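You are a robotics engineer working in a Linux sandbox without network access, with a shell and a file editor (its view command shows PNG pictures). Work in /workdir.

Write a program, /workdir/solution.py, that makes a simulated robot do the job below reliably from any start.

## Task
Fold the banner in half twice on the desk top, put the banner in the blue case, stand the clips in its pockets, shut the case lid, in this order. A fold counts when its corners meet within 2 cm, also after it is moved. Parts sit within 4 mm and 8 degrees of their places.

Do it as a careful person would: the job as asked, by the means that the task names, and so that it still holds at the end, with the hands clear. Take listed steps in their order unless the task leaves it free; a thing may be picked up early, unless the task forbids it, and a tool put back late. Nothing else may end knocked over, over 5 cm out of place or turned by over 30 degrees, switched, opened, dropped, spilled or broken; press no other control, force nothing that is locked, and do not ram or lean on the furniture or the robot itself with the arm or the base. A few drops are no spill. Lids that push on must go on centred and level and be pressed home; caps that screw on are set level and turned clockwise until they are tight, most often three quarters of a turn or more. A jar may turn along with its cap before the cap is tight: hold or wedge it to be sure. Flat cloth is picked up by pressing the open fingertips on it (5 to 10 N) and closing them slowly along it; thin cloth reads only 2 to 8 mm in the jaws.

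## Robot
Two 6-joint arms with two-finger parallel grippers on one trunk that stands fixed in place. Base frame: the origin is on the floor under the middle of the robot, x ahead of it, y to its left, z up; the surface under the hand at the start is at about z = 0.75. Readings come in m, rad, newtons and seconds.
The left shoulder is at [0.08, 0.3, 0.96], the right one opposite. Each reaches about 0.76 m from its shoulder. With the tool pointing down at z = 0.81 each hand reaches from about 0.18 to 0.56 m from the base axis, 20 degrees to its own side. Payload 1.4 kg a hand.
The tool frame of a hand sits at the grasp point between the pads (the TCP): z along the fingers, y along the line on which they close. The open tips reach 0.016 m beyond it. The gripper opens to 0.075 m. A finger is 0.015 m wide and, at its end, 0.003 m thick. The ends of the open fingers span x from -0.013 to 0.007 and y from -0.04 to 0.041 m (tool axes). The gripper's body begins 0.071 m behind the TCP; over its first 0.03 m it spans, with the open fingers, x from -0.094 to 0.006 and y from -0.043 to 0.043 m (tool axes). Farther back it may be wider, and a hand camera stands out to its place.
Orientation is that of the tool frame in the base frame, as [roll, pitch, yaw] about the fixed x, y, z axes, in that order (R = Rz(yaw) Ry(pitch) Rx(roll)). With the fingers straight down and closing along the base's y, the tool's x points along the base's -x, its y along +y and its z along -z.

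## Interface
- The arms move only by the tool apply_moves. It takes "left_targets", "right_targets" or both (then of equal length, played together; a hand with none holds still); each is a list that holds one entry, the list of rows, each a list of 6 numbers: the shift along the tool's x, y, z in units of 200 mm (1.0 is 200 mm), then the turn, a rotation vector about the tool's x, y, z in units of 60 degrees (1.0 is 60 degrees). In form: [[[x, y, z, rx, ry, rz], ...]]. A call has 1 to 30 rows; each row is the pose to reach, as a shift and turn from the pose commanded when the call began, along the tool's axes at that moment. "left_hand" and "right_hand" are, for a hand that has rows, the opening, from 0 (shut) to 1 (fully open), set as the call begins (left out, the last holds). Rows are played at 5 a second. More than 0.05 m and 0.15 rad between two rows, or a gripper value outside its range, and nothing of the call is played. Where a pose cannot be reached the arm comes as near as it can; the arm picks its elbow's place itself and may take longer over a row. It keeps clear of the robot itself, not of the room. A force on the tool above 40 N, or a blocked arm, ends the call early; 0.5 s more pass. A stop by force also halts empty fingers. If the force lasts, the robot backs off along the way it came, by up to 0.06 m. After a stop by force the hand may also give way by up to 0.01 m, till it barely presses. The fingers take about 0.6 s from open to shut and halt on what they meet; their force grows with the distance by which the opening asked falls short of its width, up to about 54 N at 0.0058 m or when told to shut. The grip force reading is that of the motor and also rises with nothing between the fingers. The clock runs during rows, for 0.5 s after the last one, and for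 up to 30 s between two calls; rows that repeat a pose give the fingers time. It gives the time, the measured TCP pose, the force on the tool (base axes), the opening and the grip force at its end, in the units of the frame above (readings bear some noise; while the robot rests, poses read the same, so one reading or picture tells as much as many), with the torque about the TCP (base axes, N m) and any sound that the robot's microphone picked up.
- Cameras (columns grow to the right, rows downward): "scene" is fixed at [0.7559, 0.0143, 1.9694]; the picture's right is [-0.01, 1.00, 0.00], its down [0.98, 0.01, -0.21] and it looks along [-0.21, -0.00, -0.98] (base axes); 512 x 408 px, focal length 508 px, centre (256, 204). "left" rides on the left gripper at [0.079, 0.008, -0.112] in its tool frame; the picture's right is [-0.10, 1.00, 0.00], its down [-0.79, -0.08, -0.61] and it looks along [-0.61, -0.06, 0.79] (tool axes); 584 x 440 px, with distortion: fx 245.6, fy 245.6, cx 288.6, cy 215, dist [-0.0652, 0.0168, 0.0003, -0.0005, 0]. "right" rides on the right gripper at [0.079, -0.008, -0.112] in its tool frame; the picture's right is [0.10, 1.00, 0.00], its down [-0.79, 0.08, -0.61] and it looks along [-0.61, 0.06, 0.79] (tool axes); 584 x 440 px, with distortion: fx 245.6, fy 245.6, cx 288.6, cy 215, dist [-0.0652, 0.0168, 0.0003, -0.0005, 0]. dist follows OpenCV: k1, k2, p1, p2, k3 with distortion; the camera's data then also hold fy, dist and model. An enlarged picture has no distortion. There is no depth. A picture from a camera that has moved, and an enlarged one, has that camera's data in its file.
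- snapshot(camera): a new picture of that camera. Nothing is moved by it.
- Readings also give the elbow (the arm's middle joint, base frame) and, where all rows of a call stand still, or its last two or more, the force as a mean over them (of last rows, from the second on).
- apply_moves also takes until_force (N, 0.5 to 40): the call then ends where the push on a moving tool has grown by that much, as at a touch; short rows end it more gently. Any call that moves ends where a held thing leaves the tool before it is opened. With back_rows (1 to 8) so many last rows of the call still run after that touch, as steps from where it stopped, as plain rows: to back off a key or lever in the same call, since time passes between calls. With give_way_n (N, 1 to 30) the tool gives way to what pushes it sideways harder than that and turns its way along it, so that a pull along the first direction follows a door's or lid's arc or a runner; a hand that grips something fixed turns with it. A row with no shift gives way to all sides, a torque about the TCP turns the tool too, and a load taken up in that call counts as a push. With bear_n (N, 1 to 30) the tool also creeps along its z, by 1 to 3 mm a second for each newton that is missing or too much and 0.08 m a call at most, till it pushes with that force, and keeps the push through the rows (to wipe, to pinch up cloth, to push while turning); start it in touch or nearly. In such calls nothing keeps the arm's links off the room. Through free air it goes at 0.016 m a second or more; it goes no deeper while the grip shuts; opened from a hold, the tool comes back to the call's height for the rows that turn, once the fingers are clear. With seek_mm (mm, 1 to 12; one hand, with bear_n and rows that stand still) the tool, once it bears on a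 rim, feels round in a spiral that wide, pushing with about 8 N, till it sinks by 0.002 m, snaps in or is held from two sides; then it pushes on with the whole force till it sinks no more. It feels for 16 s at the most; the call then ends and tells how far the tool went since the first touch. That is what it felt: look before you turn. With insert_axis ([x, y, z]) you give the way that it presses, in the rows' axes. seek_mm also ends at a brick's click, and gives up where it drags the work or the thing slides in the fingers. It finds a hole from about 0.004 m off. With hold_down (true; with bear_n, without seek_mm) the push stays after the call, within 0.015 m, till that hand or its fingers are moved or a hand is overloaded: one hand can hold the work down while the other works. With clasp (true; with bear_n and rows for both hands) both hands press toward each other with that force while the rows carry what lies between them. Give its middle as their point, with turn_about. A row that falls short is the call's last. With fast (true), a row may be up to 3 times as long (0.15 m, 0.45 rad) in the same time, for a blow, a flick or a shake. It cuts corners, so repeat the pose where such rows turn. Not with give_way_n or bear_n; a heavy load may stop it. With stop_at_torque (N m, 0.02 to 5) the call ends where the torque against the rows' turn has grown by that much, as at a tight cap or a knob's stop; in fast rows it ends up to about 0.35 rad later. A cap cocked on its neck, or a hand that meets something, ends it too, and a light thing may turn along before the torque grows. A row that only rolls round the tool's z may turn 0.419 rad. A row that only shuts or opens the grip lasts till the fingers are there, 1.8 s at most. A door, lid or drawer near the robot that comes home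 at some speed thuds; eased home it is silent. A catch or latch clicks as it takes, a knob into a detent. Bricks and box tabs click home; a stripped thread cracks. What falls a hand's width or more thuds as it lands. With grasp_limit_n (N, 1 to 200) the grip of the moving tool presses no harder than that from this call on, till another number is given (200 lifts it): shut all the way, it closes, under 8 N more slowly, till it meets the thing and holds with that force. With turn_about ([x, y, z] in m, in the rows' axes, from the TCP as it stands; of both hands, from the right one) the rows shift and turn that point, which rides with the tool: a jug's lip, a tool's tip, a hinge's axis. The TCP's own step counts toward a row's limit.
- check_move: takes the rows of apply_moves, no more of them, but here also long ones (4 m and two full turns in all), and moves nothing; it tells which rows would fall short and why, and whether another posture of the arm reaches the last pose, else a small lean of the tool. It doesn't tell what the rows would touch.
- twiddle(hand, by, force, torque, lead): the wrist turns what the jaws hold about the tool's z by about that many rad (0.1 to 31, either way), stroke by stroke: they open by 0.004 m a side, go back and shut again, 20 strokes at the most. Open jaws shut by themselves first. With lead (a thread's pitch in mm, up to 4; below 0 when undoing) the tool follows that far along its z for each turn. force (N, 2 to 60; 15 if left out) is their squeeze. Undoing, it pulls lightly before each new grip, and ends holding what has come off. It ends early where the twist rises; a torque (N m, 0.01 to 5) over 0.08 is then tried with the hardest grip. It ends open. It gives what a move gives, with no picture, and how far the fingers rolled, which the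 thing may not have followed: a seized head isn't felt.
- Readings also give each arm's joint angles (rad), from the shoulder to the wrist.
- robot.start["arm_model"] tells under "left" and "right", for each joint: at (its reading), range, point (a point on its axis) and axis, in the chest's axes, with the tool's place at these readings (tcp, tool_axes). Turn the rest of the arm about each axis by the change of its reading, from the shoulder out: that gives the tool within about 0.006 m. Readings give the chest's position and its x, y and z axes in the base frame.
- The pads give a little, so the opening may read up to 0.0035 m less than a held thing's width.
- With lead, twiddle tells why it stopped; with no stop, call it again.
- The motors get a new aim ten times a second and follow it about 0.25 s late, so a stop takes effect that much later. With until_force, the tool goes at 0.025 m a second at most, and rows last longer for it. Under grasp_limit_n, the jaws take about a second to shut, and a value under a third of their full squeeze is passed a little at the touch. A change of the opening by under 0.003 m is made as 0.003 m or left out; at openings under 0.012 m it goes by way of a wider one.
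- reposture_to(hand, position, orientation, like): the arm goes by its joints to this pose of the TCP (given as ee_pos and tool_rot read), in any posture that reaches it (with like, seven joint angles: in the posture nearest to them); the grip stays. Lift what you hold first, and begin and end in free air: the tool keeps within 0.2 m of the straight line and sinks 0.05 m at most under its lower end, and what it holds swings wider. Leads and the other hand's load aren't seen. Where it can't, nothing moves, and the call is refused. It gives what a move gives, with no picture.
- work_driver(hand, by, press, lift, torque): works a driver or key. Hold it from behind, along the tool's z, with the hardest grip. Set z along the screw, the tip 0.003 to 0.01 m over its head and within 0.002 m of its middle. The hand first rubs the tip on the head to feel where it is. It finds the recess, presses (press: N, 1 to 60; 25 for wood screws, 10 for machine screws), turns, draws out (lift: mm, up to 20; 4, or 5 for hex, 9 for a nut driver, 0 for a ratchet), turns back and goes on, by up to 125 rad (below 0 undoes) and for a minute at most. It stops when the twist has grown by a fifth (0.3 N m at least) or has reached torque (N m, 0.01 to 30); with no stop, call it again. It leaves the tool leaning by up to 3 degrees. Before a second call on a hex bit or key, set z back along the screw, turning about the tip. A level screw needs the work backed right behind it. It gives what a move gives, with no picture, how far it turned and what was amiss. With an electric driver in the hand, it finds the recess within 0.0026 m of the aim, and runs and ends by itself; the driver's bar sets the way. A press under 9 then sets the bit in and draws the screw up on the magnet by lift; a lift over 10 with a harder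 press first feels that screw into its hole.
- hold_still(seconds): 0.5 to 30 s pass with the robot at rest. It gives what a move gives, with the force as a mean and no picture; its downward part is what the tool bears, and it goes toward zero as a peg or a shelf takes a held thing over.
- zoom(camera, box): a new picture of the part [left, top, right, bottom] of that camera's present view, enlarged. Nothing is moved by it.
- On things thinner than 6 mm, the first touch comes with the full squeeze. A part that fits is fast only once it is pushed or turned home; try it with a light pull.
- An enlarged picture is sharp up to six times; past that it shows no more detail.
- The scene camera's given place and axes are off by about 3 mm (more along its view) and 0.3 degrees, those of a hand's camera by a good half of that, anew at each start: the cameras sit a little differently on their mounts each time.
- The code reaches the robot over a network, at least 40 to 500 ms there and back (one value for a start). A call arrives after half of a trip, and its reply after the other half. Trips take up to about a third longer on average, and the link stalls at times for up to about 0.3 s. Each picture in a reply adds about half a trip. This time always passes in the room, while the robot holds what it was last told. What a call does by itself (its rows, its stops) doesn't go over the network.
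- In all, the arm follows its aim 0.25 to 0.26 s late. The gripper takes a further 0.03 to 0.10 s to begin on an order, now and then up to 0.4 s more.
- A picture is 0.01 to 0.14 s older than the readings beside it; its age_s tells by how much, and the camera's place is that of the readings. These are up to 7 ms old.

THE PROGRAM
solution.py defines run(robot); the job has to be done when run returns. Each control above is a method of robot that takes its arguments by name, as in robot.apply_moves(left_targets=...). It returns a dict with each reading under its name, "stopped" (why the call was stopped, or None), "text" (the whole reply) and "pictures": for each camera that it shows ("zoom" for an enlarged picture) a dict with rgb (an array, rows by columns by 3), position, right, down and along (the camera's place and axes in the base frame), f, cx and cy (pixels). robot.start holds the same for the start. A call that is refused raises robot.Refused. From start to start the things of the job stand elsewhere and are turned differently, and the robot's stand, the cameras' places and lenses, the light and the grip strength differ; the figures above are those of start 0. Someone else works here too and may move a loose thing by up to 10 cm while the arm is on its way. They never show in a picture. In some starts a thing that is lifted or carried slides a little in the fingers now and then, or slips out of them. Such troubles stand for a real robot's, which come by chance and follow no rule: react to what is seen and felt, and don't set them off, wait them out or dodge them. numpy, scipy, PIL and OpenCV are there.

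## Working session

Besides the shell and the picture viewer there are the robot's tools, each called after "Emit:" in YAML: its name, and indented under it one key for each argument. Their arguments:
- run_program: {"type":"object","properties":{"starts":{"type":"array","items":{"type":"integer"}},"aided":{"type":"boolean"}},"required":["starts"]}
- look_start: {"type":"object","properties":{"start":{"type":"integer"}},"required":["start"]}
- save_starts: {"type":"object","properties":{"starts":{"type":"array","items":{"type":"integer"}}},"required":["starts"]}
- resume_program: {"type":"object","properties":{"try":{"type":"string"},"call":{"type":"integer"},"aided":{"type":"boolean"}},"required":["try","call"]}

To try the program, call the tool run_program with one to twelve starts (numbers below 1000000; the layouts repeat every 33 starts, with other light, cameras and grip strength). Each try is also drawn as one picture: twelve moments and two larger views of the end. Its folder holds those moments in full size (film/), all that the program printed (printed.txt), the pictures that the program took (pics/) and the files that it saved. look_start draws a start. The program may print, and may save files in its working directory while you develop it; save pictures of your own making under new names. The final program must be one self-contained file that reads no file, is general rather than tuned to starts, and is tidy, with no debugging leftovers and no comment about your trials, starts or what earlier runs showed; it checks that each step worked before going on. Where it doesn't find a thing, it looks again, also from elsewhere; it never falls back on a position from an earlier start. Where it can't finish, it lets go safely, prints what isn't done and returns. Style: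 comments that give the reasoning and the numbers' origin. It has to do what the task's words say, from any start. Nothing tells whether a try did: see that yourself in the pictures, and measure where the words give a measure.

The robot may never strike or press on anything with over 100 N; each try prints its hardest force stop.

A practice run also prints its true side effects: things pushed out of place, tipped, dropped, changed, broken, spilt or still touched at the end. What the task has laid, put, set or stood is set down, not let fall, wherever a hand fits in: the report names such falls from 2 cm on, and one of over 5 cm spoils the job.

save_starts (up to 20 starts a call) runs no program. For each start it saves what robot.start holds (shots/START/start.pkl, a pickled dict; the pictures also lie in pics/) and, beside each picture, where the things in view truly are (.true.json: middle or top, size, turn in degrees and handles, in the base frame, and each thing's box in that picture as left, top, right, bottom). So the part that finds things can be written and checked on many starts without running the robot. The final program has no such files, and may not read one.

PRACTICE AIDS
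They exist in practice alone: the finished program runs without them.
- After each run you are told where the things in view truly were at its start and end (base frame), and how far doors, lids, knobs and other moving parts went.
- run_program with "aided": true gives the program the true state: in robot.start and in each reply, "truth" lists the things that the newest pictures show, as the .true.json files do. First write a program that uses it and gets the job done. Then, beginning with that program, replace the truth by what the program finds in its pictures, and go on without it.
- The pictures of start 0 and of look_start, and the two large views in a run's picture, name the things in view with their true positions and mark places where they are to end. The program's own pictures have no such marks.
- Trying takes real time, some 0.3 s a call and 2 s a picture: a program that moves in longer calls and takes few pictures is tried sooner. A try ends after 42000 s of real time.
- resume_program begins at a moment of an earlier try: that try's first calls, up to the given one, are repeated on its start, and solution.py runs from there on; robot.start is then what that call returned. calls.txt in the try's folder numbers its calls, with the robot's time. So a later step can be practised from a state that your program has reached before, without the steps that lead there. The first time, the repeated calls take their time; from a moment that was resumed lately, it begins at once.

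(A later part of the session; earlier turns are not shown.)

```bash
cd /workdir; cat dev/dbg.py | cut -c1-260; grep -h -o "out of reach[^\"]\{0,200\}" runs/054*/log.txt | head -5; grep -h "short by" runs/054*/log.txt | cut -c1-330 | head -8; sed -n 98,112p src/40_eyes.py; cat src/65_stow.py | sed -n 60,96p
```

```text
_job=run
import time as _time, pickle as _pickle
_T0=_time.time()
_A=[None]
def log(*x):
    t=_A[0].state['time'] if _A[0] else 0
    with open('log.txt','a') as f: print(f"[{t}|{_time.time()-_T0:.0f}]",*x,file=f)
def thing(r,name): return [t for t in r.get('truth',[]) if t['name']==name]
def show(a,tag,hands=HANDS):
    _A[0]=a
    for h in hands:
        p,R=a.pose(h)
        log(tag,h[0],p.round(3),'err',np.round((p-a.aim[h][0])*1000).astype(int),np.round(np.degrees(turn_between(a.aim[h][1],R))).astype(int),'F',a.state[h+'_force'],'gap',a.gap(h),(a.state['stopped'] or '')[:90])
def mm(v): return str(np.round(np.asarray(v)*1000).astype(int).tolist()).replace(' ','')
def corners(r):
    t=thing(r,'banner')
    return np.array(t[0]['own_corners']) if t else None
def ban(r,tag=''):
    t=thing(r,'banner')
    if t:
        C=np.array(t[0]['own_corners'])
        log('  ban',tag,mm(C-[0,0,.75]),t[0].get('lies_open'),mm(t[0]['top_z']-.75),mm([norm(C[i]-C[(i+1)%4]) for i in range(4)])); return C
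def hung(s,tag,hand='left'):
    s.eyes.robot.snapshot(camera='scene'); C=corners(s.eyes.robot.last)
    if C is not None and tag in('single','taut'): log('  ',tag,[mm(np.linalg.norm(C-fingertips(s.arms.pose(h)),axis=1)/10) for h in ([hand] if tag=='single' else HANDS)])
    elif C is not None: log('  ',tag,mm((C-s.arms.pose(hand)[0])/10),mm([norm(C[i]-C[(i+1)%4]) for i in range(4)]))
def proj0(c,p):
    d=np.array(p)-c['position']; z=d@c['along']
    return np.array([c['cx']+c['f']*(d@c['right'])/z,c['cy']+c['f']*(d@c['down'])/z])
def zoom_at(robot,c,p,half):
    u=proj0(c,p); r=half*c['f']/((np.array(p)-c['position'])@c['along'])
    box=[max(0,int(u[0]-r)),max(0,int(u[1]-r)),min(512,int(u[0]+r)),min(408,int(u[1]+r))]
    return robot.zoom(camera='scene',box=box)
def lean(hand,p,yaw=None,tmin=0.0,room=0.2):
    o=outward(hand,p)
    for t in np.arange(tmin,1.5,0.05):
        R=tool(o if yaw is None else yaw,t,o)
        if joint_room(hand,np.array(p),R)>room: return np.array(p),R
    log('unreachable',hand,p); return np.array(p),tool(o if yaw is None else yaw,0.6,o)
import re as _re
CAP=[400]
class TimeUp(BaseException): pass
class Spy:
    "keeps the truth of the last picture"
    def __init__(s,r): s.r=r; s.start=r.start; s.last=r.start; s.Refused=r.Refused; s.n=0; s.t=0; s.ex=''
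    def __getattr__(s,k):
        f=getattr(s.r,k)
        def g(*a,**kw):
            out=f(*a,**kw); s.n+=1
            s.t=out.get('time',getattr(s,'t',0))
            if out.get('pictures'): s.last=out
            for t in out.get('truth') or []:
                if t['name']=='blue case':
                    c=np.array([*t['centre'][:2],t['yaw']*.002]); o=vars(s).setdefault('c0',c)
                    if norm(c-o)>.004: s.c0=c; log('CASE MOVED',mm(c[:2]-o[:2]),round((c[2]-o[2])/.002))
            if out.get('stopped'): log('STOP',out['stopped'].split(';')[0].replace('stopped in ','').replace('the force on the tool passed its limit at','FORCE')[:70],*([] if 'left the tool' in out['stopped'] else [(out[h+'_ee_pos'],out[h+'_force'],np.round(ou
            if k not in('snapshot','zoom'):
                ex=[l for l in out.get('text','').splitlines() if l.strip() and not _re.match(r'(time|left_|right_|chest|stopped)',l) and 'stopped in row' not in l and 'joints allow' not in l and 'stops so far' not in l]
                if ex and ' '.join(ex)!=getattr(s,'ex',''): s.ex=' '.join(ex); log('TEXT',s.n,s.ex[:330])
            if s.t>CAP[0]: raise TimeUp()
            return out
        return g
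def run(robot):
    import traceback
    try: main(Spy(robot))
    except TimeUp: log('TIME UP')
    except Exception: log(traceback.format_exc()[-900:])
_N=[0]
def save_view(v,label=''):
    im=np.ascontiguousarray(v.camera.sample(v.camera.rgb,v.chart.points)[...,::-1])
    px=lambda p:tuple(int(round(x)) for x in ((p-v.chart.low)/v.chart.cell)[::-1])
    if v.found:
        for p in v.line[::3]: cv2.circle(im,px(p),0,(0,255,0),-1)
        for t in v.tips:
            col=(0,255,255)
            for e in t.edges: cv2.line(im,px(t.place),px(t.place+e*0.02),col,1)
            cv2.putText(im,f'{np.degrees(t.angle):.0f}',px(t.place-0.016*t.inward),0,0.6,col,2)
    cv2.putText(im,label+f' A={v.area:.3f}',(3,im.shape[0]-8),0,0.7,(255,255,255),2)
    _N[0]+=1; cv2.imwrite(f'view{_N[0]:02d}.jpg',im)
CK={}
def checkpoint(tag,a,e,extra=None):
    A={k:v for k,v in vars(a).items() if k!='robot'}; A['state']={k:v for k,v in a.state.items() if k not in('pictures','truth')}
    E={k:v for k,v in vars(e).items() if k not in('robot','arms','overview','case','first_case')}
    ov=dict(vars(e.overview)); ov['rgb']=e.overview.rgb.shape
    _pickle.dump(dict(n=a.robot.n,A=A,E=E,ov=ov,case=vars(e.case),first=vars(e.first_case),extra=extra,t=a.robot.t),open(f'ck_{tag}.pkl','wb'))
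    log('checkpoint',tag,a.robot.n)
def restore(robot):
    import base64
    cks=[_pickle.loads(base64.b64decode(v)) for v in CK.values()]
    c=min(cks,key=lambda c:abs(c['t']-robot.start['time'])); log('restored',c['n'],c['t'],robot.start['time'])
    def mk(cls,d): o=cls.__new__(cls); vars(o).update(d); return o
    a=mk(Arms,{'shift':{h:np.zeros(3) for h in HANDS},'clicks':0,'adrift':set(),**c['A']}); a.robot=robot; e=mk(Eyes,c['E']); e.robot,e.arms=robot,a
    e.overview=mk(Camera,c['ov']); e.overview.rgb=np.zeros(c['ov']['rgb'],np.uint8); e.case=mk(Case,c['case']); e.first_case=mk(Case,c['first'])
    robot.n=c['n']; _A[0]=a; robot.extra=c['extra']
    return a,e
def begin(robot):
    if CK and robot.start.get('time',1)>0: return restore(robot)
    a=Arms(robot); _A[0]=a; e=Eyes(robot,a)
    a.follow({k:[(a.aim[k][0]+[0,0,0.04],a.aim[k][1]),PARKED[k]] for k in HANDS},speed=0.4)
    Crew(a,e).locate_case(); calibrate(e); checkpoint('cal',a,e)
    return a,e
def start_no():
    import os,re
    return os.getcwd()
def which(robot):
    "layout number from the truth"
    b=thing(robot.start,'banner')[0]['own_corners'][0]
    return min(LAYOUTS,key=lambda k:norm(np.array(LAYOUTS[k])-b))
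def tclips(robot): log('  true',[(t['centre'],t['yaw'],t['tilt']) for t in robot.last.get('truth',[]) if 'clip' in t['name'] or t['name']=='blue case'])
LAYOUTS={0: [0.41, 0.13, 0.774], 1: [0.371, 0.095, 0.752], 2: [0.264, 0.204, 0.766], 3: [0.355, 0.111, 0.76], 4: [0.384, 0.037, 0.776], 5: [0.43, -0.028, 0.779], 6: [0.461, 0.215, 0.751], 7: [0.455, 0.172, 0.764], 8: [0.339, 0.218, 0.768], 9: [0.455, 0.103, 0.
def dbg_view(v,s): save_view(v); ban(s.eyes.robot.last)
def dbg_hung(s,*a): hung(s,*a)
_V={}
def dbg_near(v,hand): _V[hand]=v
def dbg_corner(ex,c,hand):
    v=_V[hand]
    log('  corner',hand[0],'exp',mm(ex.place),'got',c and (mm(c.place-ex.place),mm(c.missing)))
    im=np.ascontiguousarray(v.camera.sample(v.camera.rgb,v.chart.points)[...,::-1])
    px=lambda p:tuple(int(round(x)) for x in ((p-v.chart.low)/v.chart.cell)[::-1])
    if v.found:
        for p in v.line[v.seen][::3]: cv2.circle(im,px(p),0,(0,255,0),-1)
    cv2.circle(im,px(ex.place),2,(255,255,0),-1)
    if c: cv2.circle(im,px(c.place),2,(0,0,255),-1)
    _N[0]+=1; cv2.imwrite(f'corner{_N[0]:02d}.jpg',im)
def dbg_pinch(s,ps,tag):
    a=s.arms
    for p in ps:
        q,R=a.pose(p.hand); t=fingertips((q,R))-fingertips(p.pose(0))
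        p.note=(getattr(p,'note','') if tag!='press' else '')+f" {tag} {1000*t[:2]@p.closing:.0f},{1000*t[:2]@across(p.closing):.0f},{1000*t[2]:.0f}"
        if tag=='up': log('pinch',p.hand[0],mm(p.tip.place),f'ang {np.degrees(p.tip.angle):.0f} yaw {np.degrees(p.yaw):.0f} tilt {p.tilt:.1f} askew {np.degrees(np.arccos(min(1,p.closing@p.tip.inward))):.0f}',p.note,'gap',a.gap(p.hand))
        if tag=='up': s.eyes.robot.snapshot(camera=p.hand)
def inlane(C,lane): return mm([[*lane.local(c[:2]-lane.origin),c[2]-.75] for c in C])
def dbg_release(s,tag,lane,places):
    a=s.arms
    if tag in('down','open','pinched'):
        for h in HANDS:
            if stride(a.aim[h],PARKED[h])>.01: s.eyes.robot.snapshot(camera=h)
    C=corners(s.eyes.robot.last)
    if tag=='down': log('  tips',[(inlane([fingertips(a.pose(h))],lane),places and mm(lane.local(fingertips(a.pose(h))[:2]-places[h])),round(np.degrees(yaw_of(a.pose(h)[1])-lane.slant)),round(float(np.arccos(-a.pose(h)[1][2,2])),2)) for h in HANDS])
    if C is not None: log('  ',tag,inlane(C,lane))
def truth_now(s):
    s.eyes.robot.snapshot(camera='scene'); return corners(s.eyes.robot.last)
def dbg_halves(s,tag,lane):
    C=truth_now(s)
    if C is None: return
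    m=(fingertips(s.arms.pose('left'))+fingertips(s.arms.pose('right')))/2
    log('  ',tag,mm([[*lane.local((c-m)[:2]),(c-m)[2]] for c in C]),'span',mm(s.span()))
def dbg_single(s,hand,lane):
    C=truth_now(s); s.eyes.robot.snapshot(camera=hand)
    if C is None: return
    m=fingertips(s.arms.pose(hand)); log('   hung1',mm([[*lane.local((c-m)[:2]),(c-m)[2]] for c in C]),'gap',s.arms.gap(hand))
def dbg_fold(s,n,lane):
    C=corners(s.eyes.robot.last)
    if C is None: return True
    if n==1:
        i=np.argsort(C[:,:2]@lane.left); e=[]
        for k in (i[2:],i[:2]):
            k=k[np.argsort(C[k,2])]; e.append(C[k[1]]-C[k[0]])
        worst=max(map(norm,e)); log('FOLD1 true',mm(worst),'top-bottom l,r',[mm([*lane.local(x[:2]),x[2]]) for x in e],inlane(C,lane))
    else:
        worst=max(norm(p-q) for p in C for q in C); log('FOLD%d true'%n,mm(worst),inlane(C,lane))
    checkpoint(f'fold{n}',s.arms,s.eyes,(lane.origin,lane.slant))
    s.worst=worst
    if n<3:
        save_view(lane.view,f"{s.arms.state['time']:.0f} F{n} {1000*worst:.0f}")
        for k in ([0,1] if n==1 else [int(lane.near[1].place[0]<lane.near[0].place[0])]): shot2(s.eyes,lane.near[k],f'{s.arms.state["time"]:.0f} F{n} {1000*worst:.0f}')
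    return worst<(.06 if n==1 else .09)
def dbg_pocket(s,pocket):
    T=s.eyes.robot.last.get('truth',[]); c=[t for t in T if t['name']=='blue case']
    cl=[t for t in T if 'clip' in t['name']]
    if cl:
        q=s.arms.pose('right')[0]; t=min(cl,key=lambda t:norm(np.array(t['centre'])-q))
        o=np.array(c[0]['centre'][:2]) if c else s.case.place
        log('    true',mm(np.array(t['centre'])-[o[0]+POCKET_X,o[1]+pocket,.769]),t['yaw'],t['tilt'],c and (c[0]['centre'][:2],c[0]['yaw']),'F',s.arms.state['right_force'])
def dbg_steps(s,pocket,steps):
    if not getattr(s,'stepwise',False): yield steps; return
    for part in (steps[:2],steps[2:3],steps[3:4],steps[4:]):
        yield part
        if part[-1] is not steps[-1]: s.eyes.robot.snapshot(camera='right'); dbg_pocket(s,pocket)
def dbg_lid(s,tag,shift):
    s.eyes.robot.snapshot(camera='right'); a=s.arms
    log('lid',tag,'shift',mm(shift),'err',mm(a.pose('right')[0]-a.aim['right'][0]),'gap',a.gap('right'),a.state['right_force'],[(t['name'],t.get('now'),t.get('centre')) for t in s.eyes.robot.last.get('truth',[]) if t['name'] in('case lid','blue case')])
def dbg_seated(s,pocket):
    cam=s.eyes.from_hand('right'); case=s.eyes.case_from('right',cam); dbg_pocket(s,pocket)
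    if case: seated_in(cam,*case,pocket)
_K=[0]
def shot(e,hand,p,r,tag):
    "zoomed picture round p with the true corners drawn in"
    robot=e.robot
    if hand=='scene':
        cam=e.scene(box_corners(np.array(p)-[r,r,0],np.array(p)+[r,r,0.01]))
    else:
        a=e.arms; c0=e.from_hand(hand); u=np.clip(c0.pixels(np.array(p)),r,[584-r,440-r])
        cam=Camera(robot.zoom(camera=hand,box=[int(u[0]-r),int(u[1]-r),int(u[0]+r),int(u[1]+r)])['pictures']['zoom'])
        (ra,rx),(pt,ax)=a.reading(hand),a.pose(hand)
        cam=cam.moved(np.append(pt-ra,turn_between(rx,ax)),ra); cam=cam.moved((e.mount_error[hand].reshape(2,3)@ax.T).ravel(),pt)
    im=np.clip(cam.rgb[...,::-1]*1.4,0,255).astype(np.uint8).copy(); C=ban(robot.last,tag)
    for c in ([] if C is None else C):
        u,v=(tuple(int(x) for x in np.clip(cam.pixels(q),-999,1999)) for q in (c,at(c,0))); cv2.circle(im,u,3,(0,0,255),-1); cv2.line(im,u,v,(0,255,0),1)
    cv2.putText(im,tag,(3,22),0,.7,(0,255,255),2); _K[0]+=1; cv2.imwrite(f'shot{_K[0]:02d}.jpg',im); return C
def shot2(e,t,tag):
    global log
    keep,log=log,lambda *x:None
    try: shot(e,'scene',at(t.place+0.025*t.inward,0),0.06,tag)
    finally: log=keep
def dbg_view(v,s): save_view(v,f"{s.arms.state['time']:.0f}")
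def dbg_sheet(s,sheet):
    C=corners(s.eyes.robot.last)
    if C is None or sheet.view.area<.06: return
    i=np.argsort(C[:,:2]@sheet.ahead); out=[]
    for k in (i[:2],i[2:]):
        for j in k[np.argsort(-C[k,:2]@sheet.left)]: out.append(f'{j}:'+mm([*sheet.local(C[j,:2]-sheet.origin),C[j,2]-.75]))
    log('  TRUE',' '.join(out))
def dbg_enough(s,sheet,turns): return turns>=getattr(s,'enough',9) and s.is_open(sheet)
def dbg_keel(s,tag,strip):
    o=strip.point(0.1); cam=s.eyes.scene(box_corners(at(o,0)-[.17,.25,0],at(o,0)+[.17,.25,.01])); C=corners(s.eyes.robot.last)
    _K[0]+=1; im=np.clip(cam.rgb[...,::-1]*1.3,0,255).astype(np.uint8).copy(); cv2.putText(im,tag,(3,22),0,.7,(0,255,255),2); cv2.imwrite(f'shot{_K[0]:02d}.jpg',im)
    if C is not None: log('  keel',tag,inlane(C,strip),[s.arms.gap(h) for h in HANDS])
def dbg_hover(s,hand):
    s.eyes.robot.snapshot(camera=hand)

def dbg_fold(s,n,lane,*size):
    if not lane: log('FOLD%d not laid'%n); return
    C=corners(s.eyes.robot.last); worst=-.001; neat=size and lane.is_neat(*size)
    if C is not None and n==1:
        i=np.argsort(C[:,:2]@lane.left); e=[]
        for k in (i[2:],i[:2]):
            k=k[np.argsort(C[k,2])]; e.append(C[k[1]]-C[k[0]])
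        worst=max(map(norm,e)); log('FOLD1 true',mm(worst),neat,'top-bottom l,r',[mm([*lane.local(x[:2]),x[2]]) for x in e],inlane(C,lane))
    elif C is not None:
        worst=max(norm(p-q) for p in C for q in C); log('FOLD%d true'%n,mm(worst),neat,inlane(C,lane))
    checkpoint(f'fold{n}_{s.arms.robot.n}',s.arms,s.eyes,(lane.origin,lane.slant))
    if n<3: save_view(lane.view,f"{s.arms.state['time']:.0f} F{n} {1000*worst:.0f}")

def dbg_print(p): return [round(float(p.view.printed(p,(a,a+.04),(-.06,.06))),2) for a in (0,.04,.08,.12,.16)]
_ai=Arms.__init__
def _ai2(s,r): _A[0]=None; _ai(s,r); _A[0]=s
Arms.__init__=_ai2
_f1=Folder.fold_once
def _f2(s,k): checkpoint(f'flat_{s.arms.robot.n}',s.arms,s.eyes); return _f1(s,k)
Folder.fold_once=_f2
_sc=ClipHands.stand_clips
def _sc2(s): checkpoint('stowed',s.arms,s.eyes); _sc(s); checkpoint('clips',s.arms,s.eyes)
ClipHands.stand_clips=_sc2


def dbg_slide(s,ps):
    for p in ps:
        if p.scoop and len(ps)==1 and p.tip.angle>3:
            t=fingertips(s.arms.pose(p.hand))-fingertips(p.pose(0)); p.note+=f" {1000*(t[:2]@p.closing+s.arms.gap(p.hand)/2-p.opening/2):.0f}"
def dbg_spread(s,tag,lane):
    C=corners(s.eyes.robot.last)
    if C is not None: log('  ',tag,mm(max(norm(p-q) for p in C for q in C)),inlane(C,lane))

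_tr=Folder.take_ridge
def _tr2(s,k):
    r=_tr(s,k); dbg_keel(s,k.hand,k.ridge); return r
Folder.take_ridge=_tr2

def dbg_stowed(s):
    c=s.case; shot(s.eyes,'scene',c.point([-.03,.085,.006]),.05,'stowed')

def dbg_light(s,hands):
    a=s.arms
    if not all(s.holds(h,PINCHED) for h in hands): return ''
    a.grip(dict.fromkeys(hands,0.0),grasp_limit_n=4,wait=2,despite=(LOST,)); g=[a.gap(h) for h in hands]
    a.grip(dict.fromkeys(hands,0.0),grasp_limit_n=30,despite=(LOST,)); return f'light {g} again {[a.gap(h) for h in hands]}'
LIGHT=[False]
def dbg_nip(s,ps,tag):
    a=s.arms
    for p in ps:
        t=a.pose(p.hand)[0]-a.aim[p.hand][0]
        p.note=getattr(p,'note','')+f" {tag} {1000*t[:2]@p.closing:.0f},{1000*t[:2]@across(p.closing):.0f},{1000*t[2]:.0f}"
        if tag=='risen' and (LIGHT[0] or len(ps)==1): s.eyes.robot.snapshot(camera=p.hand)
        if tag!='risen':
            log('pleat',p.hand[0],mm(p.tip.place),f'yaw {np.degrees(p.yaw):.0f} tilt {p.tilt:.1f}',p.note,'gap',a.gap(p.hand)); p.note=''
            if LIGHT[0] or len(ps)==1: s.eyes.robot.snapshot(camera=p.hand)
    if tag=='nipped' and LIGHT[0]: log('  ',dbg_light(s,[p.hand for p in ps]))
def _lit(f):
    def g(s,*k):
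        LIGHT[0]=True
        try: return f(s,*k)
        finally: LIGHT[0]=False
    return g
Folder.fold_once=_lit(Folder.fold_once); Spreader.unfold=_lit(Spreader.unfold)


def dbg_close(s,hand,tag):
    im=s.eyes.robot.zoom(camera=hand,box=[199,105,379,249])['pictures']['zoom']['rgb']
    im=np.clip(im[::-1,::-1,::-1]*1.35,0,255).astype(np.uint8); cv2.imwrite(f"close_{s.arms.state['time']:06.1f}_{hand[0]}_{tag}.jpg",im)
def dbg_ridge(s,edge,strip,widths):
    if not strip: log('RIDGE',edge,'not held'); return
    C=corners(s.eyes.robot.last); log('  keel rid'+str(edge),C is not None and inlane(C,strip),[0,0],'seen',mm(widths-strip.widths()))
    save_view(strip.view,f"{s.arms.state['time']:.0f} ridge{edge}")
def dbg_hover(s,hand): dbg_close(s,hand,'h')
CLOSE=[False]
_dp=dbg_pinch
def dbg_pinch(s,ps,tag):
    _dp(s,ps,tag)
    if CLOSE[0]: dbg_close(s,'left',tag)
def dbg_nip(s,ps,tag):
    a=s.arms
    for p in ps:
        t=a.pose(p.hand)[0]-a.aim[p.hand][0]
        p.note=getattr(p,'note','')+f" {tag} {1000*t[:2]@p.closing:.0f},{1000*t[:2]@across(p.closing):.0f},{1000*t[2]:.0f}"
        if tag!='risen':
            log('pleat',p.hand[0],mm(p.tip.place),f'yaw {np.degrees(p.yaw):.0f} tilt {p.tilt:.1f}',mm([p.opening,p.stroke]),p.note,'gap',a.gap(p.hand),dbg_light(s,[p.hand]) if CLOSE[0] else ''); p.note=''
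        if LIGHT[0] and tag=='risen' or CLOSE[0]: dbg_close(s,p.hand,tag)
_pl=ClothHands.pleat
def _pl2(s,ps):
    CLOSE[0]=len(ps)==1 and ps[0].tip.inward[0]>0
    try: return _pl(s,ps)
    finally: CLOSE[0]=False
ClothHands.pleat=_pl2
_hv=ClothHands.hover
def _hv2(s,ps):
    r=_hv(s,ps)
    if CLOSE[0]: dbg_close(s,'left','hover')
    return r
ClothHands.hover=_hv2

def dbg_light(s,hands): return ''
out of reach, approached as far as the arm can: row 4 (row 4: the arm would meet the other arm; short by 0.022 m and 0.052 rad)
out of reach, approached as far as the arm can: row 1 (row 1: the arm would meet the other arm; short by 0.023 m and 0.052 rad)
out of reach, approached as far as the arm can: row 2 (row 2: joint 4 at its end (1 is at the shoulder); short by 0.031 m and 0.035 rad)
out of reach, approached as far as the arm can: row 1 (row 1: the arm can't take that pose from this posture; short by 0.0 m and 0.052 rad)
out of reach, approached as far as the arm can: row 1 (row 1: the arm can't take that pose from this posture; short by 0.0 m and 0.052 rad)
[888.3|6377] TEXT 580 left hand out of reach, approached as far as the arm can: row 4 (row 4: the arm would meet the other arm; short by 0.022 m and 0.052 rad)
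[889.8|6388] TEXT 581 left hand out of reach, approached as far as the arm can: row 1 (row 1: the arm would meet the other arm; short by 0.023 m and 0.052 rad)
[1049.9|8026] TEXT 678 left hand out of reach, approached as far as the arm can: row 2 (row 2: joint 4 at its end (1 is at the shoulder); short by 0.031 m and 0.035 rad)
[467.6|3315] TEXT 291 left hand out of reach, approached as far as the arm can: row 1 (row 1: the arm can't take that pose from this posture; short by 0.0 m and 0.052 rad)
[595.2|1583] TEXT 336 right hand out of reach, approached as far as the arm can: row 1 (row 1: the arm can't take that pose from this posture; short by 0.0 m and 0.052 rad)
[622.3|4494] TEXT 390 right hand out of reach, approached as far as the arm can: row 9 (row 9: joint 4 at its end (1 is at the shoulder); short by 0.008 m and 0.0 rad)
[709.5|5090] TEXT 440 right hand out of reach, approached as far as the arm can: row 7 (row 7: the arm can't take that pose from this posture; short by 0.024 m and 0.017 rad)
[726.0|5188] TEXT 447 left hand out of reach, approached as far as the arm can: row 3 (row 3: the arm can't take that pose from this posture; short by 0.017 m and 0.0 rad)

    @staticmethod
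    def _fit_case(camera, guess, reaches):
        numbers, _, match = fit_edges(lambda v: (Case(*v).solid(), camera), [*guess.place, guess.yaw, guess.lid],
                                      [0.03, 0.03, 0.2, 0.05], blueness(camera.rgb), reaches, camera.hidden)
        return Case(*numbers), match

    def register(self, camera, pivot, spread, reaches):
        """How a camera has to be shifted and turned to see the case where it stands."""
        solid = self.case.solid()
        return fit_edges(lambda change: (solid, camera.moved(change, pivot)), np.zeros(6), spread,
                         blueness(camera.rgb), reaches, camera.hidden)

    def case_from(self, hand, camera):
        """The case's origin and axes as they are to a hand, from its picture; None if the case isn't made out."""
        """Lift the banner back onto the desk if any of it is in the case. Returns whether it was."""
        for attempt in range(4):
            [(view, outline)] = self.look_at_case(CASE_FLOOR + LAYER)
            if np.abs(outline).max(1).min(initial=1) > CASE_HALF + 0.01:
                return attempt > 0
            # The hand fits in the middle of the bay, and beside the case.
            x, y, _ = np.moveaxis(self.case.local(view.chart.points), -1, 0)
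            free = (abs(x - 0.015) < 0.05) & (abs(y) < 0.06) | (abs(x) < 0.08) & (y > CASE_HALF + 0.07)
            depth = ndimage.distance_transform_edt(view.mask) * free
            place, ahead = view.chart.points[np.unravel_index(depth.argmax(), depth.shape)][:2], heading(self.case.yaw)
            tip = Tip.side(place - PLEAT_INSET * ahead, ahead)
            if depth.max() > 0 and self.pinch(Pinch("right", tip, self.case.yaw, 0.3, ON_TIP)):
                # High enough for the banner to hang clear of the walls, should it fall open.
                self.arms.go("right", *(upright("right", at(place + [-0.05, aside], 0.45), self.case.yaw) for aside in (0, 0.3)))
            self.let_go()
        raise Trouble("the banner lies badly in the case and would not come out")

    def stow(self, grip):
        """Returns whether the packet is in the case. If it is not, the banner is on the desk."""
        self.draw_in(grip)
        if not self.holds("right") and self.is_stowed():
            return True
        self.let_go()
        self.take_out()
        return False

    def pack(self, make_room):
        """Spread, fold twice and stow. Whichever of these goes wrong, the banner is spread out anew."""
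        folded = False
        while True:
            sheet = self.spread(make_room, folded)
            self.locate_case()
            strip = self.fold_once(sheet)
            grip = strip and self.fold_again(strip)
            if grip and self.stow(grip):
                return
            folded = not grip
```

```bash
cd /workdir; ls -d src_v*; diff -rq src src_v17; cat dev/patch20.py | head -20; sed -n 1,58p src/65_stow.py
```

```text
src_v1
src_v10
src_v11
src_v12
src_v13
src_v14
src_v15
src_v16
src_v17
src_v2
src_v3
src_v4
src_v5
src_v6
src_v7
src_v8
src_v9
def sub(f,a,b):
    p='/workdir/src/'+f; s=open(p).read(); assert s.count(a)==1,(f,a,s.count(a)); open(p,'w').write(s.replace(a,b))
def between(f,a,b,new):
    p='/workdir/src/'+f; s=open(p).read(); i=s.index(a); j=s.index(b,i); open(p,'w').write(s[:i]+new+s[j:])

between('50_cloth.py','        stopped, paths = arms.follow({p.hand: [p.pose(0.014)]','    def gather(', '''        stopped = arms.follow({p.hand: [p.pose(0.014)] for p in pinches}, 0.1, wait=1)
        for p in pinches:
            # Going on the same way, the joints keep the same lag, so what is off here can be taken out on the way down.
            lag = p.pose(0.014)[0] - arms.pose(p.hand)[0]
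            p.shift, p.depth = lag[:2], PINCH_DEPTH - min(lag[2], 0)
        # Any faster, the touch itself can read as 40 N.
        return stopped or arms.follow({p.hand: [p.pose(-p.depth, p.shift)] for p in pinches}, 0.04)

''')

sub('48_crew.py','''crumpled banner
''','''crumpled banner
LID_ROOM = 0.035  # kept from the open lid: the arm's model and the lid's place are each good to about a centimetre
''')
between('48_crew.py','    def route(','    def travel(', '''    def route(self, hand, goal, height, pace):
# ---------------------------------------------------------------------------------------------
# Putting the banner in the case
# ---------------------------------------------------------------------------------------------

STOW_HEIGHT = 0.108
TAIL = 0.18  # how much of the packet trails behind the fingers
TAIL_Y = 0.097  # where the packet's corners come to lie: it is 0.21 m long, in a case of 0.25 m


class Stower(Folder):
    """Takes the packet by the middle of its crease, all layers together, and draws it into the case."""

    def way_in(self, grip):
        """Poses that draw the packet over the wall and down to the floor.

        The hand stays high till the tail has dropped off the rim: lower, the tail would stand up against the wall and flip over.
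        It keeps the tilt of its grip, as a tilt would steer the cloth aside.
        """
        case = self.case
        axes = yawed(case.yaw) @ turn([0.2, 0, 0]) @ tool(0, grip.tilt)
        start, rest = case.local(fingertips(grip.pose(0)))[1], TAIL_Y - TAIL
        stations = [(max(start - 0.06, 0.18), 0.075), (0.14, STOW_HEIGHT), (CASE_INSIDE - 0.92 * TAIL, STOW_HEIGHT),
                    (rest + 0.01, 0.06), (rest, 0.028), (rest, CASE_FLOOR + 0.012)]
        return [(case.point([BAY_X, y, height]) - TIP * axes[:, 2], axes) for y, height in stations]

    def draw_in(self, grip):
        if not self.eyes.check_case(self.case):
            self.eyes.find_case(self.eyes.scene())
        grip.height -= 0.003
        # If need be the outer layer will do, as the inner one lies within it all the way.
        self.shut_on(grip)
        if self.holds("right") and not self.arms.go("right", *self.way_in(grip), speed=[0.1] * 2 + [0.06] * 4) and self.holds("right"):
            dbg_hover(self, 'right'); dbg_spread(self, 'inside', Lane(self.case.place, 0))
            self.release({"right": -0.4 * across(heading(self.case.yaw))}, 0.04)

    def look_at_case(self, *heights):
        """The banner in the case and beside it as if it lay at each of these heights, with its outline in the case's frame."""
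        self.park()
        self.locate_case()
        low, high = self.case.place - 0.16, self.case.place + [0.16, 0.28]
        camera = self.eyes.desk(low, high)
        views = [BannerView(camera, low, high, height) for height in heights]
        return [(view, (view.line - self.case.place) @ yawed(self.case.yaw)[:2, :2]) for view in views]

    def is_stowed(self):
        """Whether the banner lies within the rim and clear of the pockets, with its layers still on one another."""
        (view, outline), (_, at_rim) = self.look_at_case(CASE_FLOOR + LAYER, CASE_RIM)
        dbg_view(view, self)
        if not view.found:
            return False
        packet = Sheet(view, self.case.yaw - np.pi / 2)
        # When there is no time for another attempt, a doubtful fold is better than none.
        most_apart = PACKET_APART if self.arms.state["time"] < PATIENCE - 200 else 2 * PACKET_APART
        log('STOWED x', mm([outline[:, 0].min(), outline[:, 0].max()]), 'y', mm([outline[:, 1].min(), outline[:, 1].max()]), 'rim', mm(np.abs(at_rim).max(0)))
        dbg_fold(self, 3, packet, SHORT / 2, LONG / 2, most_apart); dbg_stowed(self)
        return (outline[:, 0].min() > DIVIDER_X[0] - 0.006 and np.abs(at_rim).max() < CASE_HALF + 0.004
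                and packet.is_neat(SHORT / 2, LONG / 2, most_apart, hidden=1))
```

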